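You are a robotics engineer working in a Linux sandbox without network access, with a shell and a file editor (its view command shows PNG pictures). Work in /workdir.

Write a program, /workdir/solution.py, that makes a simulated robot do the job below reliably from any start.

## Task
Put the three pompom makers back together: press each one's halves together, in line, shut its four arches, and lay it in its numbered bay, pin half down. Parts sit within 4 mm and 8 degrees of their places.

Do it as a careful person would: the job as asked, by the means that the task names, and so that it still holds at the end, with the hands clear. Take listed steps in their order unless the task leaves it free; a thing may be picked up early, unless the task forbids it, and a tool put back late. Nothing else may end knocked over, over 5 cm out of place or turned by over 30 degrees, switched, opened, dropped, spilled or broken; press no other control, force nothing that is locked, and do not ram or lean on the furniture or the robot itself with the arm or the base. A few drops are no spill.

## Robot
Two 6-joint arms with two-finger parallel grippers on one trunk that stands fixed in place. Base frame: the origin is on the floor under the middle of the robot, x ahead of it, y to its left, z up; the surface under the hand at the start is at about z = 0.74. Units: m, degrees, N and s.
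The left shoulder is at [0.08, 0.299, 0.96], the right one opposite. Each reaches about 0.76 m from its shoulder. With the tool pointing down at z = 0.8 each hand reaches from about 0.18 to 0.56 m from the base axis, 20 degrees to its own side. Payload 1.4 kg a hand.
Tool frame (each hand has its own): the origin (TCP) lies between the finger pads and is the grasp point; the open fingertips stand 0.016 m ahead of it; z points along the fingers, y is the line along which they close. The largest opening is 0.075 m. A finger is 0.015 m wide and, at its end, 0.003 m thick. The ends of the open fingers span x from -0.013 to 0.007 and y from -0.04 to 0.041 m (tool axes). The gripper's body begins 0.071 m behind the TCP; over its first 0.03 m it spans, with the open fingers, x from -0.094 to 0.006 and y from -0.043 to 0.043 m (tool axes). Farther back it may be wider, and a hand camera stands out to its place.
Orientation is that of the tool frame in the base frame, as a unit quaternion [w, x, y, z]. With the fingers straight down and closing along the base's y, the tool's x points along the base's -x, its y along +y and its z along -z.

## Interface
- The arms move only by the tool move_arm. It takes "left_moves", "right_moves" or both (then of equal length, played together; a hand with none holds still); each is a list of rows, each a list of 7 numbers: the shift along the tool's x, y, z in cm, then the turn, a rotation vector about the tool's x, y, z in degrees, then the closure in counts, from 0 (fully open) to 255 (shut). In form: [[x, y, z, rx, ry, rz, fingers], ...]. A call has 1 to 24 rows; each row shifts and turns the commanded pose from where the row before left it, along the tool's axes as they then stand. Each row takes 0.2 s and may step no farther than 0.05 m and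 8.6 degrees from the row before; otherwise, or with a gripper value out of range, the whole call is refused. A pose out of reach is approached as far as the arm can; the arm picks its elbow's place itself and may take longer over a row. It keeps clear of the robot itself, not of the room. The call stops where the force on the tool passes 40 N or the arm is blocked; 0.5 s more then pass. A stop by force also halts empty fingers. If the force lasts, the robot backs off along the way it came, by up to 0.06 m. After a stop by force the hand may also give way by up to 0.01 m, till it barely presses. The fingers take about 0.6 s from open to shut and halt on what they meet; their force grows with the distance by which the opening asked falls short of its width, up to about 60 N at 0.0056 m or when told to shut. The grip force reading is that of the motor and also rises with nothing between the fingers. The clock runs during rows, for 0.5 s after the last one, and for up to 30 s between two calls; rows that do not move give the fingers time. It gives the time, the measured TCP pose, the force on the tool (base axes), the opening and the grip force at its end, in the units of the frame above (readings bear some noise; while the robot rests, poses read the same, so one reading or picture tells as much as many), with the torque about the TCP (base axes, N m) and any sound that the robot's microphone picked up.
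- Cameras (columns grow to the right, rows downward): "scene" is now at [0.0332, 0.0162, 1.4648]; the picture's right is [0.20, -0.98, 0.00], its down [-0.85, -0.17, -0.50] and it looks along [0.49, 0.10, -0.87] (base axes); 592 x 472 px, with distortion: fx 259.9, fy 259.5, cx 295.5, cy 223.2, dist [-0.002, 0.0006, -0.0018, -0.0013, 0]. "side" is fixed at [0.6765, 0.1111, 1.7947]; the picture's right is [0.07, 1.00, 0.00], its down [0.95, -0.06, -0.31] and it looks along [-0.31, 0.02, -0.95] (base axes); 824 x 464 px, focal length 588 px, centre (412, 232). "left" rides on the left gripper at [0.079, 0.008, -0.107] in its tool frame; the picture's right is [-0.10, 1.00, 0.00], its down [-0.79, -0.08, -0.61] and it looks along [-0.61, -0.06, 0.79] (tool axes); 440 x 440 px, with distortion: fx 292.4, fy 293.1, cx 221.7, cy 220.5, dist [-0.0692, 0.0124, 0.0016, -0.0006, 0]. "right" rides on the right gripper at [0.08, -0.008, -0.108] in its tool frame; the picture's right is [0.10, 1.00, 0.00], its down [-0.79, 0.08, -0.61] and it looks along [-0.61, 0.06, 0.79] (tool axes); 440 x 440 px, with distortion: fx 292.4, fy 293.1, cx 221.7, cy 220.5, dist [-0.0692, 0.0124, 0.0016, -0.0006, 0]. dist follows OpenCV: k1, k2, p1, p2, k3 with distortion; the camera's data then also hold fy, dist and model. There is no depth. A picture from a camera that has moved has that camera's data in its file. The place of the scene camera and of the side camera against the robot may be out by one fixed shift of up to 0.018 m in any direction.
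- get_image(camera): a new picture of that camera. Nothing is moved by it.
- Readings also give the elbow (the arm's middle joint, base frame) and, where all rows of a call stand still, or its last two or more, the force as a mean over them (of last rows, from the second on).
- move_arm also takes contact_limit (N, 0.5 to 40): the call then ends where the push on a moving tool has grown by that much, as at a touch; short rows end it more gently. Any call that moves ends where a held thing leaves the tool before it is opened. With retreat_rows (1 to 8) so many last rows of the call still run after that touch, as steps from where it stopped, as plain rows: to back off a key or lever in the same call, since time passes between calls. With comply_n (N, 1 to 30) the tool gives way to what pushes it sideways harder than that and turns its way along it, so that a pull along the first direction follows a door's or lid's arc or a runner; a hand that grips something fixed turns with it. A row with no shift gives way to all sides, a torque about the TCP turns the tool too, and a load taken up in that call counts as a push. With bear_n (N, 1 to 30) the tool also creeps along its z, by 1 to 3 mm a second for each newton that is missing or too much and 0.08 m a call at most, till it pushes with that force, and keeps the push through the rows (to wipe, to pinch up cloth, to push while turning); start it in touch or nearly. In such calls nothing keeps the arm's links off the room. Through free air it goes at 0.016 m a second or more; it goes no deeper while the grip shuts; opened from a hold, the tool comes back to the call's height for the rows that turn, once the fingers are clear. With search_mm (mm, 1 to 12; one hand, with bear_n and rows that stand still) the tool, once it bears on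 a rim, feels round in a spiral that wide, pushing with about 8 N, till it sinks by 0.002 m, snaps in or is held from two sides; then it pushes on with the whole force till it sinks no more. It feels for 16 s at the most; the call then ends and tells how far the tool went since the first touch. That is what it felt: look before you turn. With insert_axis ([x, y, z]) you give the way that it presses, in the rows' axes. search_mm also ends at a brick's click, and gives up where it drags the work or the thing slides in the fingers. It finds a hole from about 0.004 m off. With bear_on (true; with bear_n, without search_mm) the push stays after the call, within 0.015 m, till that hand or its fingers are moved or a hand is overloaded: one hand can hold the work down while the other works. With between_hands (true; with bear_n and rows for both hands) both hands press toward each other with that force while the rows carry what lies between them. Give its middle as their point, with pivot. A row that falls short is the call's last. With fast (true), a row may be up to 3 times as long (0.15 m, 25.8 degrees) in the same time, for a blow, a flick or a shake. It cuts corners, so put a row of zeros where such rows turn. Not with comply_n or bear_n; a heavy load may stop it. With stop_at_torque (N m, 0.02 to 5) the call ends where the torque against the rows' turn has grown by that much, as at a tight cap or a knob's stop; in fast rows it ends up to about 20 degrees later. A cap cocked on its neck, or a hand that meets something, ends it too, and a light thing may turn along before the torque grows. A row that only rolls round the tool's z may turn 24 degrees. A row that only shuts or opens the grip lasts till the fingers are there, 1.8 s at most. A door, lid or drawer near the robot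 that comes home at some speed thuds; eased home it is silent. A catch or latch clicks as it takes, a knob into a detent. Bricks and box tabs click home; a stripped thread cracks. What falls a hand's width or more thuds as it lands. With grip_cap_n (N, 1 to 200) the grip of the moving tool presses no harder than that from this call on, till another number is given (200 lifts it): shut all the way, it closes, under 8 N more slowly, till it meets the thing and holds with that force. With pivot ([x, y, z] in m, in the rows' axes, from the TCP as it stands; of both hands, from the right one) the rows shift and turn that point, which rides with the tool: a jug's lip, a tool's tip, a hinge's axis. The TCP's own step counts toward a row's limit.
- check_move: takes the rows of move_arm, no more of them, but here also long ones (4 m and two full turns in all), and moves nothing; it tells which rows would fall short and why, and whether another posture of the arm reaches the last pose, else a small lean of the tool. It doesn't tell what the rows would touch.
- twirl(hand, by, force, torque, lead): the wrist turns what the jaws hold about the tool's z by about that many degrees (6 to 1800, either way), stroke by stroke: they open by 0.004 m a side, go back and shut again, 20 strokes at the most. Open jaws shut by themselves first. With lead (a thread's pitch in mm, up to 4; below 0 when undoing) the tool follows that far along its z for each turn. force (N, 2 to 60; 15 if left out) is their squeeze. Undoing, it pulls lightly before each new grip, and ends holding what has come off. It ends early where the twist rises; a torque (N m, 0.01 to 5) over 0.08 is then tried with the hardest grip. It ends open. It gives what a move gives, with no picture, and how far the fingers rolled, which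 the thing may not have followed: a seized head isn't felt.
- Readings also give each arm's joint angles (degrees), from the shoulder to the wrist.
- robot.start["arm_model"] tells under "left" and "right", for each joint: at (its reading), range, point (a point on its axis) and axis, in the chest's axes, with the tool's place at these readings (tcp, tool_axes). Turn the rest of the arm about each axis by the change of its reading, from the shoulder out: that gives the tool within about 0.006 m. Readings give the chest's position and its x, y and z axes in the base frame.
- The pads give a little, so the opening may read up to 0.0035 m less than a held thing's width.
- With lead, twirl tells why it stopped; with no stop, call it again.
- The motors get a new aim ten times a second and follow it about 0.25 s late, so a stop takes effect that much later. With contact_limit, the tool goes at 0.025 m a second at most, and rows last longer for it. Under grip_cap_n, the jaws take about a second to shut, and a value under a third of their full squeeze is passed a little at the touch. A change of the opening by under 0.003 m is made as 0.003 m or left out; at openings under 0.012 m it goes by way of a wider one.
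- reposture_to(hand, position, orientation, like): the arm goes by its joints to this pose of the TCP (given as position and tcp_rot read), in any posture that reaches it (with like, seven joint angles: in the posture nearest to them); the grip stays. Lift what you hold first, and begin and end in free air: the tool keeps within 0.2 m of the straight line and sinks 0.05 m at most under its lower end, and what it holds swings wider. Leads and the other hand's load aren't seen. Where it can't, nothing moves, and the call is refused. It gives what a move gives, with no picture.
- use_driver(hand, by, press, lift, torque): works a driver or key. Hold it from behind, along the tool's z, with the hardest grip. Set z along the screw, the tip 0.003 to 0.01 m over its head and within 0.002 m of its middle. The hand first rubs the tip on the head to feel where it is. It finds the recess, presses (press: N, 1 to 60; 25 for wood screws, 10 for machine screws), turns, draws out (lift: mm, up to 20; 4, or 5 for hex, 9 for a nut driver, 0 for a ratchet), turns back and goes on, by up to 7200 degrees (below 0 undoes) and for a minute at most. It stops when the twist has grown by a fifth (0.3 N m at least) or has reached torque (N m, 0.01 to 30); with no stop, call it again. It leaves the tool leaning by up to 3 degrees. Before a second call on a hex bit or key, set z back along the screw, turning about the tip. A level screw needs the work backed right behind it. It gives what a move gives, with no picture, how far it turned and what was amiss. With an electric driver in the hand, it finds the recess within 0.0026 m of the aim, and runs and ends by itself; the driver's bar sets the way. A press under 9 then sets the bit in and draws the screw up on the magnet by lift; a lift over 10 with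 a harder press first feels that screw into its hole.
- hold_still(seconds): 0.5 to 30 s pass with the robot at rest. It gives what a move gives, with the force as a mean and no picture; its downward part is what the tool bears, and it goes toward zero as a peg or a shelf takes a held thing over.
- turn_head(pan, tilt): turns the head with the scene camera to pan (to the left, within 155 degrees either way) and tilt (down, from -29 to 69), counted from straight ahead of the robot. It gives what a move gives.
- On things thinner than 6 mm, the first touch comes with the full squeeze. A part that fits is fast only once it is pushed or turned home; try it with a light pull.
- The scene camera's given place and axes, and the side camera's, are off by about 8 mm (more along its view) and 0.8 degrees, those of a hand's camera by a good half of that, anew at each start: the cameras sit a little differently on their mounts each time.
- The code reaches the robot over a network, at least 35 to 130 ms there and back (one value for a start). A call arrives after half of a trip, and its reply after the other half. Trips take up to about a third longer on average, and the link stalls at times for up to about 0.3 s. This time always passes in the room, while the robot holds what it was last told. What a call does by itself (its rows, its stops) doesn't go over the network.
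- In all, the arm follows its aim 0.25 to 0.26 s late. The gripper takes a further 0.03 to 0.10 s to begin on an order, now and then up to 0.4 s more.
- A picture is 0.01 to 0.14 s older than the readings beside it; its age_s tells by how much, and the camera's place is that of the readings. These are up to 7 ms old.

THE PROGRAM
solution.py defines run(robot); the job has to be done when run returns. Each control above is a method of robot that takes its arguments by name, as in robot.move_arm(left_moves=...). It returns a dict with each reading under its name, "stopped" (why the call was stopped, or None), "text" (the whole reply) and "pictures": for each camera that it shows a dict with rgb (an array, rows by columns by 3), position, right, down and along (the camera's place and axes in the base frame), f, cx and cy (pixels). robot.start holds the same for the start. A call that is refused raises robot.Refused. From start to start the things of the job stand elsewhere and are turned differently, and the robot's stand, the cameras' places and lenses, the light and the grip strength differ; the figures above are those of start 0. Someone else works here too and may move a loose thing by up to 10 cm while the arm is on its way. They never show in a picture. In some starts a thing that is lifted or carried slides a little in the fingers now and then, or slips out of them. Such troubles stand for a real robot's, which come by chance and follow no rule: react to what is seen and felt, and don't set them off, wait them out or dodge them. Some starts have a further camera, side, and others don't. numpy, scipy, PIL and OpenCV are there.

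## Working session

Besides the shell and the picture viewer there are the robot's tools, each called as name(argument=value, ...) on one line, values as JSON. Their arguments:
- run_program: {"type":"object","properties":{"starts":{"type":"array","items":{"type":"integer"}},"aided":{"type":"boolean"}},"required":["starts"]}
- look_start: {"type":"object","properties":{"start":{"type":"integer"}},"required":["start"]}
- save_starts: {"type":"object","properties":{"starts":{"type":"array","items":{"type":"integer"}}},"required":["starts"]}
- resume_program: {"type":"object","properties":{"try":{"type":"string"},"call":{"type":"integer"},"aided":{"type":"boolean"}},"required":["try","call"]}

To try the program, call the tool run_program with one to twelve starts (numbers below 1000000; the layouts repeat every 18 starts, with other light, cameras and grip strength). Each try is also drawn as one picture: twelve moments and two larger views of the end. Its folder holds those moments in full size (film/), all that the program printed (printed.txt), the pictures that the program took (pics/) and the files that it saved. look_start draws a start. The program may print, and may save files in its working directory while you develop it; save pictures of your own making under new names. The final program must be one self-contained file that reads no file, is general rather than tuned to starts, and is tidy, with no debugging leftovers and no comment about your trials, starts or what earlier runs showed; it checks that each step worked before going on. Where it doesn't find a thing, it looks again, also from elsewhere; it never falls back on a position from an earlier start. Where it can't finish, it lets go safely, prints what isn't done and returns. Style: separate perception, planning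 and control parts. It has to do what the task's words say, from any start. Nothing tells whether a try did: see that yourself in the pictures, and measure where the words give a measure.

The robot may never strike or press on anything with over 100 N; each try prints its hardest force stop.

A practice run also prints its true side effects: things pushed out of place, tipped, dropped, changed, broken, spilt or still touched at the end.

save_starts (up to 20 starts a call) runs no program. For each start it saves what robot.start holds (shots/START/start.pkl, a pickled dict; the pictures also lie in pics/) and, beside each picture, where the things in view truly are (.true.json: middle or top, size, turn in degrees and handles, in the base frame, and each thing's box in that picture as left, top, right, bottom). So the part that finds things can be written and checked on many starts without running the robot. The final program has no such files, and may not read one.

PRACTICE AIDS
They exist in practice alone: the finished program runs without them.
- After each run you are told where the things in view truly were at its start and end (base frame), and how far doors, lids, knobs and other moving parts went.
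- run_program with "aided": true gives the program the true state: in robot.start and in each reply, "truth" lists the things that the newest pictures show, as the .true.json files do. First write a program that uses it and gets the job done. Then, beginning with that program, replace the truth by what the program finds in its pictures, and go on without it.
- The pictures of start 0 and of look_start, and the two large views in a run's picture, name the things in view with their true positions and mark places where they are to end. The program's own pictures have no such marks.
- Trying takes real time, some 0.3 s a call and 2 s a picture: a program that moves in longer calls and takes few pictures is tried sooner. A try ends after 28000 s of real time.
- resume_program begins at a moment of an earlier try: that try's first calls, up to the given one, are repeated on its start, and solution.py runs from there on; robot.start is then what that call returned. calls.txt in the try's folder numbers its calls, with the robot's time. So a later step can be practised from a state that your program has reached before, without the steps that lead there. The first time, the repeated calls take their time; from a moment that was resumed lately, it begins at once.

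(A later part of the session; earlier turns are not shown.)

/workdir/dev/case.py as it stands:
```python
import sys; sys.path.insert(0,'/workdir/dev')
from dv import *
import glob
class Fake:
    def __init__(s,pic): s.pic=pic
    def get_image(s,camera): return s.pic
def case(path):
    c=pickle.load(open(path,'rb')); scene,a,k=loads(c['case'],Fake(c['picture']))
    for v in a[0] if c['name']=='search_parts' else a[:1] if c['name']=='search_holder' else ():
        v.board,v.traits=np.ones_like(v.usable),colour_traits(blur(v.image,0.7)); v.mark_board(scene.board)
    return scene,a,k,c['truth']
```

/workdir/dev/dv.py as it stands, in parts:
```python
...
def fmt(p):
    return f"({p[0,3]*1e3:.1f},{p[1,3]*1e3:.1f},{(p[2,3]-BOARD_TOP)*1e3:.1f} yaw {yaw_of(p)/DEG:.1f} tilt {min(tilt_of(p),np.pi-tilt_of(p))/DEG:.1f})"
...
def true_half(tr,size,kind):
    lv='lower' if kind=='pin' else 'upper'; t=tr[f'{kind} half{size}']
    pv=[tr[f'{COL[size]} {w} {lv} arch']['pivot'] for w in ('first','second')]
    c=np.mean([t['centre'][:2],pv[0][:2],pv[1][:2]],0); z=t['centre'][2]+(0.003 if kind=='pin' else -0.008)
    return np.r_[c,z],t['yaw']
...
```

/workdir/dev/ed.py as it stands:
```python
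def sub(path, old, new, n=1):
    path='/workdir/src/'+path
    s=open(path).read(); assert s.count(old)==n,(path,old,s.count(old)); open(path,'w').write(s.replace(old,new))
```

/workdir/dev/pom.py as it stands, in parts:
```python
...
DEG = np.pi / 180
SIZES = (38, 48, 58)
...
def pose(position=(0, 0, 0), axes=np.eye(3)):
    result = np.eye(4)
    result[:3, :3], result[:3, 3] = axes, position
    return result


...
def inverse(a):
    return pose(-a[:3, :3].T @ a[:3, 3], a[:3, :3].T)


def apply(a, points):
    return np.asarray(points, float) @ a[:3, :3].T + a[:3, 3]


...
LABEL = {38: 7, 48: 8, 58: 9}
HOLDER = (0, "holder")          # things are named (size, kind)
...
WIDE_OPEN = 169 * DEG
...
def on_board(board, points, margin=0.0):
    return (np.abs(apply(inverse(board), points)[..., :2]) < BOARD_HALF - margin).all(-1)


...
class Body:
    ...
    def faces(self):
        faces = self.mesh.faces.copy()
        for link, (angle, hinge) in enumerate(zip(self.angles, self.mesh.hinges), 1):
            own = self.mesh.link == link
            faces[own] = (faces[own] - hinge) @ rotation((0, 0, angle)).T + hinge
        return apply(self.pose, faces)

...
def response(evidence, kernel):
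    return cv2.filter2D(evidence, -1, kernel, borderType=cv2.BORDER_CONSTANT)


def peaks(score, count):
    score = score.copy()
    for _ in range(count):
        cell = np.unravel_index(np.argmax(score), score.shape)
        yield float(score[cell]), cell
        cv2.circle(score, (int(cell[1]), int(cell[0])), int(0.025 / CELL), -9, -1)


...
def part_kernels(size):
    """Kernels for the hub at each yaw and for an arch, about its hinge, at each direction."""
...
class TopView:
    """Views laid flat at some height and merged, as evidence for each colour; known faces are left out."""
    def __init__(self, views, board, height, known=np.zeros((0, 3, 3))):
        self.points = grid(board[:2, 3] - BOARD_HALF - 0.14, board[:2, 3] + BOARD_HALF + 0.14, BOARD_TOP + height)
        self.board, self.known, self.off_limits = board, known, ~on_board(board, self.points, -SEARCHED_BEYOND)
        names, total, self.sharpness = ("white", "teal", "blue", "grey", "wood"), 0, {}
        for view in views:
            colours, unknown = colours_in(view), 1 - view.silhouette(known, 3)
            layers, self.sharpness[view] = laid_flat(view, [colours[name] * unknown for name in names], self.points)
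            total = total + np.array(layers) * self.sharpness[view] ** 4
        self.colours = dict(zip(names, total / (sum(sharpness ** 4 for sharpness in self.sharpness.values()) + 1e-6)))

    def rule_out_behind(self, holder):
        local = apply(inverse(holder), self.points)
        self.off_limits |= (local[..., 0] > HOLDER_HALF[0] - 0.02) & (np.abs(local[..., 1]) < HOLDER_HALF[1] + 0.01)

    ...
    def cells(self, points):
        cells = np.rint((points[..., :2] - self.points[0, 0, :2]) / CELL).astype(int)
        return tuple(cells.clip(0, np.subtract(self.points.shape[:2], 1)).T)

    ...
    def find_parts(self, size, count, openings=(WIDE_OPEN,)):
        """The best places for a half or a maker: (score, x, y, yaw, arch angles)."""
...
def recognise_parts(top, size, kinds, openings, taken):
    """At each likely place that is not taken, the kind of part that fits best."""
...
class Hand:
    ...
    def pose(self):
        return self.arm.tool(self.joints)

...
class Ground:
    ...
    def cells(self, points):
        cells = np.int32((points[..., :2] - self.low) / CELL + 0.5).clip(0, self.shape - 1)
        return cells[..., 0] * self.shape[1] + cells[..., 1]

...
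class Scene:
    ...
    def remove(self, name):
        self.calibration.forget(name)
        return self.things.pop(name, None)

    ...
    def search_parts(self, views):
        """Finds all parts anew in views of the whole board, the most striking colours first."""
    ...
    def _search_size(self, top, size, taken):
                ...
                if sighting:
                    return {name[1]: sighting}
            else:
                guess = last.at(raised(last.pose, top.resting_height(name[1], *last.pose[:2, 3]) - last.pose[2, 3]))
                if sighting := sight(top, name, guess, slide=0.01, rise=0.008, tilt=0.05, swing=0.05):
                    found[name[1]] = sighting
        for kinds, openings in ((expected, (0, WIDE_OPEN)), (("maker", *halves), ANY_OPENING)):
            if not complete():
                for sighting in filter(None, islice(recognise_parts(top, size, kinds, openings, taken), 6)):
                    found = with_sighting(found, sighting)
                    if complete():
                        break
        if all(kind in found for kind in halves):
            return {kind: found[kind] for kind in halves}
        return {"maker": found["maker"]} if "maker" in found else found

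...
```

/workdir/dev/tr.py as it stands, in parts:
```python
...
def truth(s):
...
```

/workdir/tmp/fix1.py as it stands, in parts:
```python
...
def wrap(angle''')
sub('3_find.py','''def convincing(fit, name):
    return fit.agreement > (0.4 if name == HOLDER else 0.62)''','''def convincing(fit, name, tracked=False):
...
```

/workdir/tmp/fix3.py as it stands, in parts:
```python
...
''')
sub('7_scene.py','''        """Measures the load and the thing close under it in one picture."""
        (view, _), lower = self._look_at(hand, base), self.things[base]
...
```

```bash
cd /workdir; export OMP_NUM_THREADS=1; cat > dev/t26.py <<'E'
import sys; sys.path.insert(0,'/workdir/dev')
from case import *
import pom
rows=[]
for path in sys.argv[1:]:
    scene,(views,),k,tr=case(path)
    for kind in ('pin','socket'):
        try: t=true_half(tr,38,kind)[0]; print(kind,t,apply(inverse(scene.board),t))
        except KeyError: print(kind,'not in truth')
    print({n:fmt(b.pose) for n,b in scene.things.items()})
    _s=pom.sight
    def sight(top,name,guess,*a,**k):
        s=_s(top,name,guess,*a,**k)
        if name[0]==38: print('  ',name,fmt(guess.pose),(guess.angles/DEG).round(),s and (round(s.fit.agreement,2),fmt(s.fit.body.pose)))
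        return s
    pom.sight=sight; scene.search_parts(views); pom.sight=_s
    rows.append(np.hstack([cv2.resize(np.uint8(v.image)[...,::-1],(240,240),interpolation=cv2.INTER_AREA) for v in views]))
cv2.imwrite('/workdir/tmp/v.jpg',np.vstack(rows),[1,90])
E
python dev/t26.py runs/041_start174/c091_search_parts.pkl runs/041_start108/c156_search_parts.pkl 2>&1 | cut -c1-220
```

```text
pin [0.49 0.53 0.76] [-0.05  0.5   0.01]
socket [ 0.58 -0.46  0.74] [ 0.04 -0.5  -0.01]
{(0, 'holder'): '(621.5,16.3,0.7 yaw -0.1 tilt 0.2)', (58, 'pin'): '(469.4,274.1,16.1 yaw 60.8 tilt 1.1)', (58, 'socket'): '(605.3,-241.6,-0.7 yaw 19.1 tilt 1.2)', (48, 'pin'): '(548.9,475.4,14.7 yaw 35.5 tilt 9.3)', (48
   (38, 'pin') (720.0,-172.0,11.0 yaw 110.0 tilt 0.0) [169. 169.] None
   (38, 'socket') (720.0,-172.0,-5.0 yaw 110.0 tilt 0.0) [169. 169.] None
   (38, 'pin') (698.0,180.0,16.0 yaw 95.0 tilt 0.0) [169.   0.] None
   (38, 'socket') (698.0,180.0,0.0 yaw 95.0 tilt 0.0) [169.   0.] None
   (38, 'pin') (694.0,-166.0,16.0 yaw 85.0 tilt 0.0) [169.   0.] None
   (38, 'socket') (694.0,-166.0,0.0 yaw 85.0 tilt 0.0) [169.   0.] None
   (38, 'pin') (696.0,156.0,16.0 yaw 95.0 tilt 0.0) [169.   0.] None
   (38, 'socket') (696.0,156.0,0.0 yaw 95.0 tilt 0.0) [169.   0.] None
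   (38, 'pin') (686.0,-110.0,16.0 yaw 95.0 tilt 0.0) [  0. 169.] None
   (38, 'socket') (686.0,-110.0,0.0 yaw 95.0 tilt 0.0) [  0. 169.] None
   (38, 'pin') (564.0,-454.0,11.0 yaw 5.0 tilt 0.0) [169. 169.] (0.65, '(567.4,-461.4,14.7 yaw 8.1 tilt 2.3)')
   (38, 'socket') (564.0,-454.0,-5.0 yaw 5.0 tilt 0.0) [169. 169.] (0.84, '(567.8,-457.6,-5.8 yaw 7.3 tilt 3.9)')
   (38, 'maker') (720.0,-172.0,11.0 yaw 110.0 tilt 0.0) [170.  30. 170.  30.] None
   (38, 'pin') (720.0,-172.0,11.0 yaw 110.0 tilt 0.0) [170.  30.] None
   (38, 'socket') (720.0,-172.0,-5.0 yaw 110.0 tilt 0.0) [170.  30.] None
   (38, 'maker') (722.0,-110.0,11.0 yaw 90.0 tilt 0.0) [170.  30. 170.  30.] None
   (38, 'pin') (722.0,-110.0,11.0 yaw 90.0 tilt 0.0) [170.  30.] None
   (38, 'socket') (722.0,-110.0,-5.0 yaw 90.0 tilt 0.0) [170.  30.] None
   (38, 'maker') (698.0,182.0,16.0 yaw 105.0 tilt 0.0) [140.   0. 140.   0.] None
   (38, 'pin') (698.0,182.0,16.0 yaw 105.0 tilt 0.0) [140.   0.] None
   (38, 'socket') (698.0,182.0,0.0 yaw 105.0 tilt 0.0) [140.   0.] None
   (38, 'maker') (702.0,158.0,16.0 yaw 105.0 tilt 0.0) [160.  10. 160.  10.] None
   (38, 'pin') (702.0,158.0,16.0 yaw 105.0 tilt 0.0) [160.  10.] None
   (38, 'socket') (702.0,158.0,0.0 yaw 105.0 tilt 0.0) [160.  10.] None
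   (38, 'maker') (722.0,-136.0,11.0 yaw 90.0 tilt 0.0) [170.  30. 170.  30.] None
   (38, 'pin') (722.0,-136.0,11.0 yaw 90.0 tilt 0.0) [170.  30.] None
   (38, 'socket') (722.0,-136.0,-5.0 yaw 90.0 tilt 0.0) [170.  30.] None
   (38, 'maker') (684.0,-110.0,16.0 yaw 105.0 tilt 0.0) [  0. 140.   0. 140.] None
   (38, 'pin') (684.0,-110.0,16.0 yaw 105.0 tilt 0.0) [  0. 140.] None
   (38, 'socket') (684.0,-110.0,0.0 yaw 105.0 tilt 0.0) [  0. 140.] None
pin [0.34 0.07 0.77] [-0.09  0.    0.02]
socket [ 0.48 -0.47  0.74] [ 0.05 -0.54 -0.01]
{(0, 'holder'): '(529.5,65.6,1.2 yaw -0.2 tilt 0.2)', (58, 'pin'): '(447.6,345.7,18.3 yaw -0.9 tilt 0.3)', (58, 'socket'): '(479.5,-169.6,-0.2 yaw 138.6 tilt 1.2)', (48, 'pin'): '(437.4,499.6,17.1 yaw 47.0 tilt 0.2)', (3
   (38, 'socket') (608.6,189.9,0.0 yaw 97.0 tilt 2.5) [169.  -5.] None
   (38, 'pin') (340.7,69.9,16.0 yaw 110.1 tilt 0.3) [172. 168.] (0.95, '(341.5,69.7,13.4 yaw 109.7 tilt 0.8)')
   (38, 'pin') (340.0,68.0,16.0 yaw 110.0 tilt 0.0) [169. 169.] (0.95, '(341.6,69.7,13.3 yaw 109.7 tilt 0.8)')
   (38, 'socket') (340.0,68.0,0.0 yaw 110.0 tilt 0.0) [169. 169.] (0.82, '(343.5,70.1,1.3 yaw 107.0 tilt 8.4)')
   (38, 'pin') (616.0,184.0,11.0 yaw 105.0 tilt 0.0) [169.   0.] None
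   (38, 'socket') (616.0,184.0,-5.0 yaw 105.0 tilt 0.0) [169.   0.] None
   (38, 'pin') (604.0,-116.0,16.0 yaw 85.0 tilt 0.0) [169.   0.] None
   (38, 'socket') (604.0,-116.0,0.0 yaw 85.0 tilt 0.0) [169.   0.] None
   (38, 'pin') (596.0,-60.0,16.0 yaw 95.0 tilt 0.0) [  0. 169.] None
   (38, 'socket') (596.0,-60.0,0.0 yaw 95.0 tilt 0.0) [  0. 169.] None
   (38, 'pin') (614.0,226.0,11.0 yaw 105.0 tilt 0.0) [169.   0.] None
   (38, 'socket') (614.0,226.0,-5.0 yaw 105.0 tilt 0.0) [169.   0.] None
   (38, 'pin') (596.0,254.0,16.0 yaw 90.0 tilt 0.0) [  0. 169.] None
   (38, 'socket') (596.0,254.0,0.0 yaw 90.0 tilt 0.0) [  0. 169.] None
   (38, 'maker') (340.0,68.0,16.0 yaw 110.0 tilt 0.0) [170. 170. 170. 170.] None
   (38, 'pin') (340.0,68.0,16.0 yaw 110.0 tilt 0.0) [170. 170.] (0.95, '(341.5,69.7,13.4 yaw 109.7 tilt 0.8)')
   (38, 'socket') (340.0,68.0,0.0 yaw 110.0 tilt 0.0) [170. 170.] (0.82, '(343.6,70.1,1.3 yaw 106.9 tilt 8.7)')
   (38, 'maker') (618.0,184.0,11.0 yaw 105.0 tilt 0.0) [170.  10. 170.  10.] None
   (38, 'pin') (618.0,184.0,11.0 yaw 105.0 tilt 0.0) [170.  10.] None
   (38, 'socket') (618.0,184.0,-5.0 yaw 105.0 tilt 0.0) [170.  10.] None
   (38, 'maker') (622.0,208.0,11.0 yaw 90.0 tilt 0.0) [120.  20. 120.  20.] None
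   (38, 'pin') (622.0,208.0,11.0 yaw 90.0 tilt 0.0) [120.  20.] None
   (38, 'socket') (622.0,208.0,-5.0 yaw 90.0 tilt 0.0) [120.  20.] None
   (38, 'maker') (324.0,28.0,16.0 yaw 30.0 tilt 0.0) [ 70. 170.  70. 170.] None
   (38, 'pin') (324.0,28.0,16.0 yaw 30.0 tilt 0.0) [ 70. 170.] None
   (38, 'socket') (324.0,28.0,0.0 yaw 30.0 tilt 0.0) [ 70. 170.] None
   (38, 'maker') (604.0,-116.0,16.0 yaw 85.0 tilt 0.0) [170.   0. 170.   0.] None
   (38, 'pin') (604.0,-116.0,16.0 yaw 85.0 tilt 0.0) [170.   0.] None
   (38, 'socket') (604.0,-116.0,0.0 yaw 85.0 tilt 0.0) [170.   0.] None
   (38, 'maker') (594.0,-56.0,16.0 yaw 105.0 tilt 0.0) [  0. 140.   0. 140.] None
   (38, 'pin') (594.0,-56.0,16.0 yaw 105.0 tilt 0.0) [  0. 140.] None
   (38, 'socket') (594.0,-56.0,0.0 yaw 105.0 tilt 0.0) [  0. 140.] None
```

View /workdir/tmp/v.jpg

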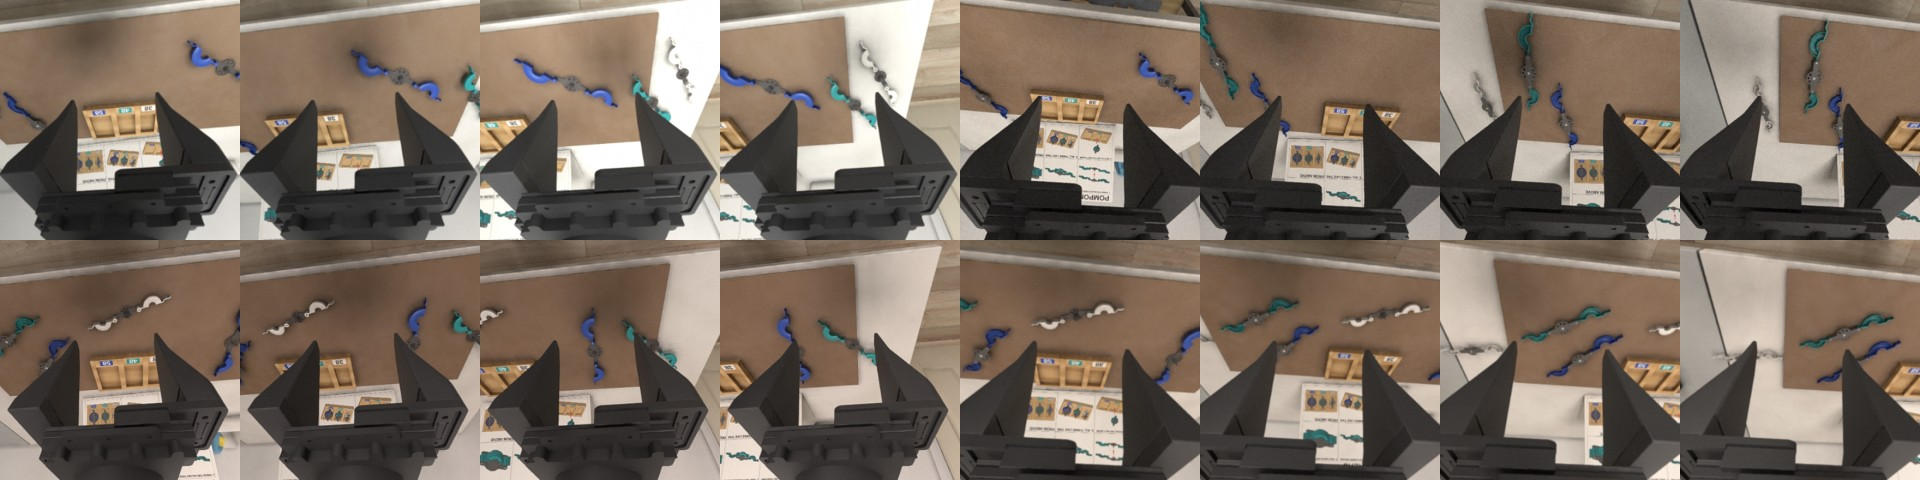

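```bash
cd /workdir; export OMP_NUM_THREADS=1; cat > dev/t27.py <<'E'
import sys; sys.path.insert(0,'/workdir/dev')
from case import *
import pom
paths=sys.argv[1:]; ims=[]
for path in paths:
    scene,(views,),k,tr=case(path)
    if HOLDER not in scene.things: continue
    holder=scene.things[HOLDER]; known=holder.faces()[np.isin(holder.mesh.material,list(LABEL.values()))]
    taken=[b for n,b in scene.things.items() if n!=HOLDER and n[0]!=38]
    known=np.concatenate([known,*(b.faces() for b in taken)])
    top=TopView(views,scene.board,0.012,known); top.rule_out_behind(holder.pose)
    hubs,_=part_kernels(38); H=np.max([response(top.colours['grey'],k) for k in hubs],0)
    C=top.find_parts(38,12,(0,WIDE_OPEN)); txt=''
    for kind in ('pin','socket'):
        try: t=true_half(tr,38,kind)[0]
        except KeyError: continue
        r,c=top.cells(t[None]); r,c=r[0],c[0]
        rank=[(i,round(x[0],2)) for i,x in enumerate(C) if np.hypot(x[1]-t[0],x[2]-t[1])<0.025]
        txt+=f" {kind} {apply(inverse(scene.board),t)[:2].round(2)} hub {H[r-10:r+11,c-10:c+11].max():.2f} rank {rank}"
    off=~on_board(scene.board,top.points,-0.01)&~top.off_limits
    print(path[5:22],txt,'| offpeaks',[round(s,2) for s,_ in peaks(np.where(off,H,-1).astype(np.float32),5)],'12th',round(C[-1][0],2))
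    ims.append(np.uint8(np.dstack([top.colours['grey'],top.colours['white'],top.off_limits*0.3]).clip(0,1)*255)[::-1,::-1])
ims=[i[:315,:575] for i in ims[:9]]
while len(ims)%3: ims.append(0*ims[0])
cv2.imwrite('/workdir/tmp/v.jpg',np.vstack([np.hstack(ims[i:i+3]) for i in range(0,len(ims),3)]),[1,90])
E
python dev/t27.py $(ls runs/041_start{108,174}/c*_search_parts.pkl | head -40 | awk 'NR%2==0' | head -6) $(for s in 132 136 139 167; do ls runs/041_start$s/c*_search_parts.pkl | head -1; done) 2>&1 | cut -c1-220
```

```text
041_start108/c156  pin [-0.09  0.  ] hub 0.53 rank [(0, 0.61), (2, 0.24)] socket [ 0.05 -0.54] hub 0.66 rank [(9, 0.17)] | offpeaks [0.66, 0.48, 0.47, 0.42, 0.32] 12th 0.16
041_start108/c201  pin [-0.09  0.  ] hub 0.54 rank [(0, 0.63), (2, 0.24)] socket [ 0.05 -0.54] hub 0.48 rank [] | offpeaks [0.61, 0.5, 0.31, 0.29, 0.28] 12th 0.13
041_start174/c111  pin [-0.05  0.5 ] hub 0.66 rank [(6, 0.16)] socket [ 0.04 -0.5 ] hub 0.66 rank [(5, 0.17)] | offpeaks [0.66, 0.66, 0.47, 0.47, 0.46] 12th 0.12
041_start174/c173  pin [-0.05  0.5 ] hub 0.65 rank [(8, 0.16)] socket [ 0.04 -0.5 ] hub 0.52 rank [] | offpeaks [0.65, 0.55, 0.49, 0.45, 0.43] 12th 0.14
041_start132/c089  pin [0.16 0.36] hub 0.63 rank [(1, 0.31), (10, 0.2)] socket [-0.17 -0.38] hub 0.54 rank [(0, 0.36), (3, 0.23)] | offpeaks [0.41, 0.3, 0.22, 0.22, 0.22] 12th 0.2
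041_start136/c086  pin [-0.12  0.56] hub 0.76 rank [(1, 0.19)] socket [-0.09 -0.55] hub 0.85 rank [(0, 0.21)] | offpeaks [0.85, 0.76, 0.44, 0.41, 0.36] 12th 0.11
041_start139/c089  pin [-0.1   0.11] hub 0.50 rank [(0, 0.59)] socket [-0.1  -0.42] hub 0.62 rank [(1, 0.48), (5, 0.24)] | offpeaks [0.76, 0.49, 0.44, 0.42, 0.4] 12th 0.19
041_start167/c088  pin [-0.04  0.49] hub 0.49 rank [] socket [ 0.05 -0.5 ] hub 0.76 rank [(4, 0.19)] | offpeaks [0.76, 0.71, 0.49, 0.46, 0.45] 12th 0.14
```

View /workdir/tmp/v.jpg

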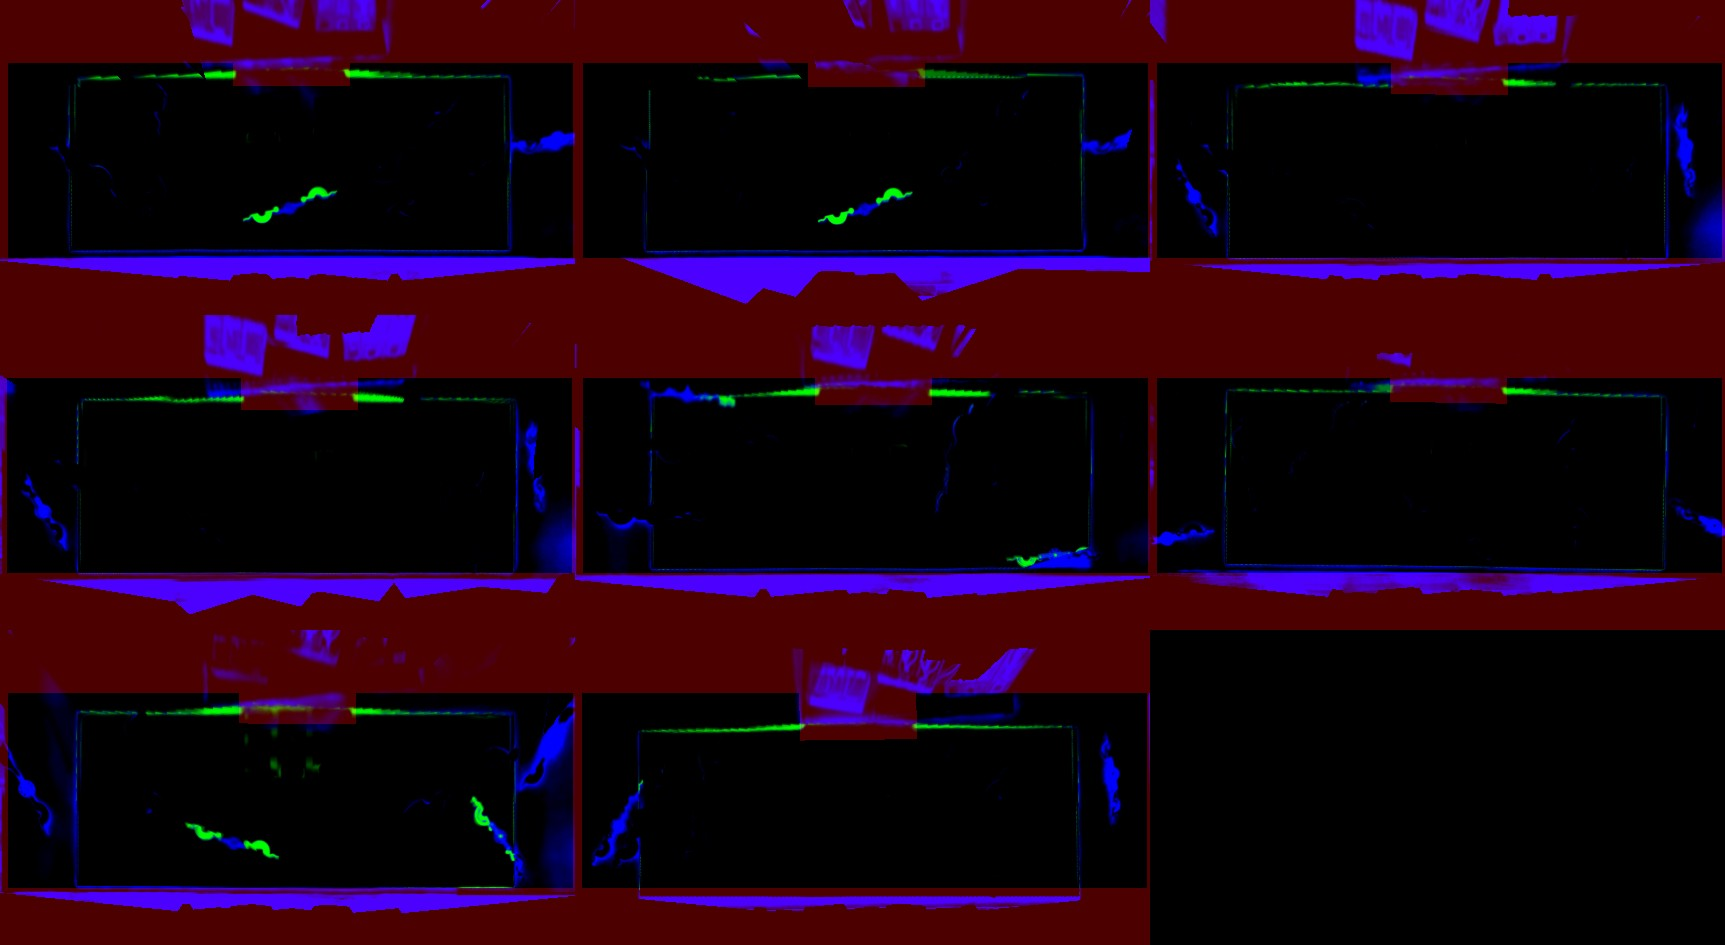

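```bash
cd /workdir; export OMP_NUM_THREADS=1; cat > dev/t28.py <<'E'
import sys; sys.path.insert(0,'/workdir/dev')
from case import *
import pom
for path in sys.argv[1:]:
    scene,(views,),k,tr=case(path)
    if HOLDER not in scene.things: continue
    holder=scene.things[HOLDER]; known=holder.faces()[np.isin(holder.mesh.material,list(LABEL.values()))]
    taken=[b for n,b in scene.things.items() if n!=HOLDER and n[0]!=38]
    known=np.concatenate([known,*(b.faces() for b in taken)])
    top=TopView(views,scene.board,0.012,known); top.rule_out_behind(holder.pose)
    w=top.colours['white'].copy(); g=top.colours['grey'].copy()
    inner=on_board(scene.board,top.points,np.array([0.02,0])); beside=~on_board(scene.board,top.points,np.array([-1,0.0]))
    txt=path[5:22]
    for wt,gt in ((0,1),(0.3,1),(0.6,1),(0,2),(0.3,2)):
        top.colours['white']=np.float32(w*inner+wt*g*beside); top.colours['grey']=np.float32(g*(1+(gt-1)*beside))
        C=top.find_parts(38,12,(0,WIDE_OPEN)); txt+=' |'
        for kind in ('pin','socket'):
            try: t=true_half(tr,38,kind)[0]
            except KeyError: continue
            rank=[(i,x[0],np.hypot(x[1]-t[0],x[2]-t[1])) for i,x in enumerate(C) if np.hypot(x[1]-t[0],x[2]-t[1])<0.03]
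            txt+=' '+('%d:%.2f:%2.0f'%(rank[0][0],rank[0][1],rank[0][2]*1e3) if rank else '---------')
    print(txt,flush=True)
E
python dev/t28.py $(ls runs/041_start{108,174}/c*_search_parts.pkl) $(for s in 132 136 139 167; do ls runs/041_start$s/c*_search_parts.pkl | head -1; done) runs/038_start{119,122,158}/c02*_search_parts.pkl runs/035_start128/c024_search_parts.pkl 2>&1 | cut -c1-220
```

```text
041_start108/c088 | 0:0.18:15 1:0.16: 6 | 1:0.28:14 0:0.28: 6 | 1:0.40:18 0:0.41: 8 | 0:0.36:15 1:0.32: 6 | 0:0.46:14 1:0.44: 6
041_start108/c156 | 0:0.61: 3 4:0.17:10 | 0:0.61: 3 1:0.30:10 | 0:0.61: 3 1:0.43:10 | 0:0.61: 3 1:0.33:10 | 0:0.61: 3 1:0.47:10
041_start108/c179 | 0:0.60: 3 5:0.16: 8 | 0:0.60: 3 1:0.29:11 | 0:0.60: 3 1:0.42:11 | 0:0.60: 3 1:0.32: 8 | 0:0.60: 3 1:0.45: 8
041_start108/c201 | 0:0.63: 3 --------- | 0:0.63: 3 --------- | 0:0.63: 3 6:0.20:11 | 0:0.63: 3 11:0.14:12 | 0:0.63: 3 8:0.20:10
041_start174/c091 | 4:0.16:21 3:0.17:19 | 1:0.25:20 0:0.29:25 | 1:0.35:20 0:0.43:27 | 1:0.33:21 0:0.33:19 | 1:0.41:21 0:0.46:21
041_start174/c111 | 3:0.16:21 2:0.17:22 | 1:0.25:20 0:0.29:27 | 1:0.34:20 0:0.42:27 | 1:0.33:21 0:0.33:22 | 1:0.41:21 0:0.44:23
041_start174/c131 | 1:0.16:21 5:0.14:20 | 0:0.25:21 1:0.25:20 | 1:0.35:23 0:0.37:20 | 0:0.33:21 1:0.27:20 | 0:0.41:21 1:0.39:20
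041_start174/c173 | 6:0.16:22 --------- | 2:0.26:22 6:0.21:26 | 0:0.36:22 3:0.28:17 | 0:0.33:22 7:0.21:15 | 0:0.42:22 5:0.28:17
041_start132/c089 | 0:0.31:18 2:0.21: 1 | 0:0.30:18 2:0.21: 1 | 0:0.30:18 3:0.23: 2 | 0:0.31:18 2:0.21: 1 | 0:0.30:18 4:0.21: 1
041_start136/c086 | 1:0.19:12 0:0.21:15 | 1:0.30:16 0:0.36:15 | 1:0.44:17 0:0.50:15 | 1:0.38:12 0:0.43:15 | 1:0.48:14 0:0.57:15
041_start139/c089 | 0:0.59: 2 1:0.46: 4 | 0:0.59: 2 1:0.48: 2 | 0:0.59: 2 1:0.51: 2 | 0:0.59: 2 1:0.43: 2 | 0:0.59: 2 2:0.46: 2
041_start167/c088 | --------- 3:0.19:22 | --------- 0:0.32:23 | 7:0.26:15 0:0.47:24 | 10:0.20:18 0:0.38:22 | 7:0.26:15 0:0.51:23
038_start119/c022 | 1:0.42: 4 0:0.49: 2 | 1:0.42: 4 0:0.50: 2 | 1:0.42: 4 0:0.52: 2 | 1:0.42: 4 0:0.58: 4 | 1:0.42: 4 0:0.59: 4
038_start122/c023 | 0:0.58:18 1:0.49: 3 | 0:0.58:18 1:0.51: 4 | 0:0.58:18 1:0.54: 4 | 1:0.58:18 0:0.58: 3 | 1:0.58:18 0:0.63: 3
038_start158/c023 | 1:0.48:23 0:0.49: 8 | 1:0.48:23 0:0.50: 8 | 1:0.48:23 0:0.51: 8 | 1:0.48:23 0:0.55: 8 | 1:0.48:23 0:0.57: 8
035_start128/c024 | 1:0.44:18 0:0.45: 8 | 1:0.44:18 0:0.47: 9 | 1:0.44:18 0:0.49: 9 | 1:0.44:18 0:0.58: 8 | 1:0.44:18 0:0.61: 8
```

```bash
cd /workdir; export OMP_NUM_THREADS=1; cat > tmp/e.py <<'E'
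import sys; sys.path.insert(0,'/workdir/dev')
from ed import sub
sub('3_find.py','''        self.colours = dict(zip(names, total / (sum(sharpness ** 4 for sharpness in self.sharpness.values()) + 1e-6)))
''','''        self.colours = dict(zip(names, total / (sum(sharpness ** 4 for sharpness in self.sharpness.values()) + 1e-6)))
        # Along the board's long edges the table would pass for white arches; past its ends they show only by their shade.
        inner, within_ends = (on_board(board, self.points, np.array([margin, 0])) for margin in (0.02, -np.inf))
        self.colours["white"] = self.colours["white"] * inner + self.colours["grey"] * ~within_ends * 0.6
''')
sub('7_scene.py','islice(recognise_parts(top, size, kinds, openings, taken), 6)','islice(recognise_parts(top, size, kinds, openings, taken), 8)')
E
python tmp/e.py; python dev/build.py; awk 'length>130' dev/pom.py
cat > dev/t29.py <<'E'
"""search_parts from scratch; errors against the truth."""
import sys; sys.path.insert(0,'/workdir/dev')
from case import *
for path in sys.argv[1:]:
    scene,(views,),k,tr=case(path)
    if HOLDER not in scene.things: continue
    for n in list(scene.things):
        if n!=HOLDER and n[1]!='maker': scene.remove(n)
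    t0=time.process_time(); scene.search_parts(views); txt=''
    for size in SIZES:
        for kind in ('pin','socket'):
            try: t=true_half(tr,size,kind)[0]
            except KeyError: txt+='  ? '; continue
            b=scene.things.get((size,kind)) or scene.things.get((size,'maker'))
            txt+=' %3.0f'%(np.linalg.norm((b.pose[:3,3]-t)[:2])*1e3) if b else ' ---'
    print(path[5:22],txt,'%.0f s'%(time.process_time()-t0),flush=True)
E
(timeout 560 python dev/t29.py $(ls runs/041_start{108,174}/c*_search_parts.pkl) $(for s in 132 136 139 167; do ls runs/041_start$s/c*_search_parts.pkl | head -1; done) $(for d in runs/03[78]*; do ls $d/c*_search_parts.pkl | head -1; done) > tmp/a.txt 2>&1 &); timeout 560 python dev/t29.py $(for d in runs/03[3-5]*; do ls $d/c*_search_parts.pkl | head -1; done) > tmp/b.txt 2>&1; sleep 5; cat tmp/a.txt tmp/b.txt
```

```text
041_start108/c088    3   7   4   2   3   3 7 s
041_start108/c156    3   2   5   1   2   2 8 s
041_start108/c179    3  15   1   1   3   2 9 s
041_start108/c201    1   8   2   1   4   2 12 s
041_start174/c091   10  10  10   8   9   8 32 s
041_start174/c111    7  18   9   9  10   8 9 s
041_start174/c131   10  14   8   8   9   9 10 s
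041_start174/c173    8  12  10   9   9   9 25 s
034_start162/c019    4   5   3   1   5   5 8 s
034_start163/c019    6   5   9   9   5   9 8 s
034_start164/c019    8 ---   8   7   4   7 34 s
034_start166/c019   17  20  15  15  16  17 9 s
034_start168/c018   15   8  13   8  10   8 7 s
034_start169/c019    8   6   8   4  12   5 8 s
035_start107/c022    5   6   3   4   5   6 28 s
035_start123/c022    5  13   7  12   7  12 7 s
035_start128/c024    8   8   6   7   5   6 9 s
035_start171/c024    2   2   4   5   5   4 8 s
035_start172/c023    8   7   8   6   7  10 9 s
035_start175/c022    4   4   4   2   1   3 8 s
```

```bash
cd /workdir; export OMP_NUM_THREADS=1; python dev/t26.py runs/034_start164/c019_search_parts.pkl 2>&1 | cut -c1-200; sleep 60; cat tmp/a.txt
```

```text
pin [0.37 0.12 0.77] [-0.01  0.21  0.02]
socket [ 0.38 -0.53  0.75] [ 0.   -0.43 -0.  ]
{(0, 'holder'): '(484.1,-77.8,-1.6 yaw 0.5 tilt 0.9)'}
   (38, 'pin') (378.0,120.0,16.0 yaw 15.0 tilt 0.0) [169. 169.] (0.96, '(377.8,117.8,16.5 yaw 15.7 tilt 0.8)')
   (38, 'socket') (378.0,120.0,0.0 yaw 15.0 tilt 0.0) [169. 169.] None
   (38, 'pin') (354.0,-480.0,16.0 yaw 115.0 tilt 0.0) [169.   0.] None
   (38, 'socket') (354.0,-480.0,0.0 yaw 115.0 tilt 0.0) [169.   0.] None
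   (38, 'pin') (378.0,-532.0,16.0 yaw 120.0 tilt 0.0) [169. 169.] (0.86, '(376.3,-532.0,20.4 yaw 121.0 tilt 3.5)')
   (38, 'socket') (378.0,-532.0,0.0 yaw 120.0 tilt 0.0) [169. 169.] (0.84, '(377.2,-532.7,3.5 yaw 118.8 tilt 4.3)')
   (38, 'pin') (330.0,-468.0,16.0 yaw 125.0 tilt 0.0) [  0. 169.] None
   (38, 'socket') (330.0,-468.0,0.0 yaw 125.0 tilt 0.0) [  0. 169.] None
   (38, 'pin') (200.0,322.0,16.0 yaw 90.0 tilt 0.0) [169. 169.] None
   (38, 'socket') (200.0,322.0,0.0 yaw 90.0 tilt 0.0) [169. 169.] None
   (38, 'pin') (334.0,-416.0,16.0 yaw 95.0 tilt 0.0) [169. 169.] None
   (38, 'socket') (334.0,-416.0,0.0 yaw 95.0 tilt 0.0) [169. 169.] None
   (38, 'maker') (378.0,120.0,16.0 yaw 15.0 tilt 0.0) [170. 170. 170. 170.] None
   (38, 'pin') (378.0,120.0,16.0 yaw 15.0 tilt 0.0) [170. 170.] (0.96, '(377.8,117.8,16.5 yaw 15.7 tilt 0.8)')
   (38, 'socket') (378.0,120.0,0.0 yaw 15.0 tilt 0.0) [170. 170.] None
   (38, 'maker') (392.0,-506.0,16.0 yaw 0.0 tilt 0.0) [170. 110. 170. 110.] None
   (38, 'pin') (392.0,-506.0,16.0 yaw 0.0 tilt 0.0) [170. 110.] None
   (38, 'socket') (392.0,-506.0,0.0 yaw 0.0 tilt 0.0) [170. 110.] None
   (38, 'maker') (354.0,-480.0,16.0 yaw 115.0 tilt 0.0) [170.   0. 170.   0.] None
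   (38, 'pin') (354.0,-480.0,16.0 yaw 115.0 tilt 0.0) [170.   0.] None
   (38, 'socket') (354.0,-480.0,0.0 yaw 115.0 tilt 0.0) [170.   0.] None
   (38, 'maker') (382.0,-528.0,16.0 yaw 130.0 tilt 0.0) [160. 170. 160. 170.] None
   (38, 'pin') (382.0,-528.0,16.0 yaw 130.0 tilt 0.0) [160. 170.] (0.88, '(380.5,-530.3,20.5 yaw 128.8 tilt 2.0)')
   (38, 'socket') (382.0,-528.0,0.0 yaw 130.0 tilt 0.0) [160. 170.] (0.86, '(383.4,-531.2,3.5 yaw 128.6 tilt 0.9)')
   (38, 'maker') (382.0,-484.0,16.0 yaw 50.0 tilt 0.0) [170.  60. 170.  60.] None
   (38, 'pin') (382.0,-484.0,16.0 yaw 50.0 tilt 0.0) [170.  60.] None
   (38, 'socket') (382.0,-484.0,0.0 yaw 50.0 tilt 0.0) [170.  60.] None
   (38, 'maker') (422.0,102.0,16.0 yaw 130.0 tilt 0.0) [ 60. 170.  60. 170.] None
   (38, 'pin') (422.0,102.0,16.0 yaw 130.0 tilt 0.0) [ 60. 170.] None
   (38, 'socket') (422.0,102.0,0.0 yaw 130.0 tilt 0.0) [ 60. 170.] None
   (38, 'maker') (342.0,140.0,16.0 yaw 105.0 tilt 0.0) [170.  80. 170.  80.] None
   (38, 'pin') (342.0,140.0,16.0 yaw 105.0 tilt 0.0) [170.  80.] None
   (38, 'socket') (342.0,140.0,0.0 yaw 105.0 tilt 0.0) [170.  80.] None
   (38, 'maker') (366.0,-502.0,16.0 yaw 145.0 tilt 0.0) [100.   0. 100.   0.] None
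   (38, 'pin') (366.0,-502.0,16.0 yaw 145.0 tilt 0.0) [100.   0.] None
   (38, 'socket') (366.0,-502.0,0.0 yaw 145.0 tilt 0.0) [100.   0.] None
041_start108/c088    3   7   4   2   3   3 7 s
041_start108/c156    3   2   5   1   2   2 8 s
041_start108/c179    3  15   1   1   3   2 9 s
041_start108/c201    1   8   2   1   4   2 12 s
041_start174/c091   10  10  10   8   9   8 32 s
041_start174/c111    7  18   9   9  10   8 9 s
041_start174/c131   10  14   8   8   9   9 10 s
041_start174/c173    8  12  10   9   9   9 25 s
041_start132/c089   11   1   6   8   5   7 34 s
041_start136/c086    6  12   6   5   7  10 14 s
041_start139/c089    4   4   5   6   2   2 8 s
041_start167/c088   23  13  23  15  23  16 24 s
037_start111/c024    9   2   9  11   8  11 8 s
037_start156/c023    6   4  14   3  12  ?  8 s
037_start157/c022    3   2   3   0   2   1 9 s
037_start158/c023   13   5  21   9  20  10 8 s
037_start159/c023    5  11   4  12   7  12 7 s
037_start170/c023    6  11   6   8   5  11 7 s
```

View /workdir/tmp/v.jpg

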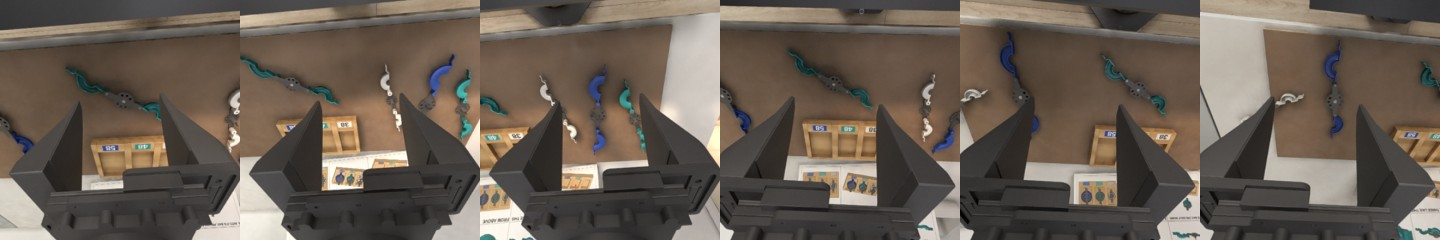

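```bash
cd /workdir; cat solution.py; cat tmp/a.txt | tail -n 6
```

```text
import sys; sys.path.insert(0,'/workdir/dev')
from x11 import run
037_start158/c023   13   5  21   9  20  10 8 s
037_start159/c023    5  11   4  12   7  12 7 s
037_start170/c023    6  11   6   8   5  11 7 s
038_start119/c022    1   4   4   3   3   4 7 s
038_start122/c023   10   3  17   5  14   6 6 s
038_start127/c023    7   6   9   7   6   6 8 s
```

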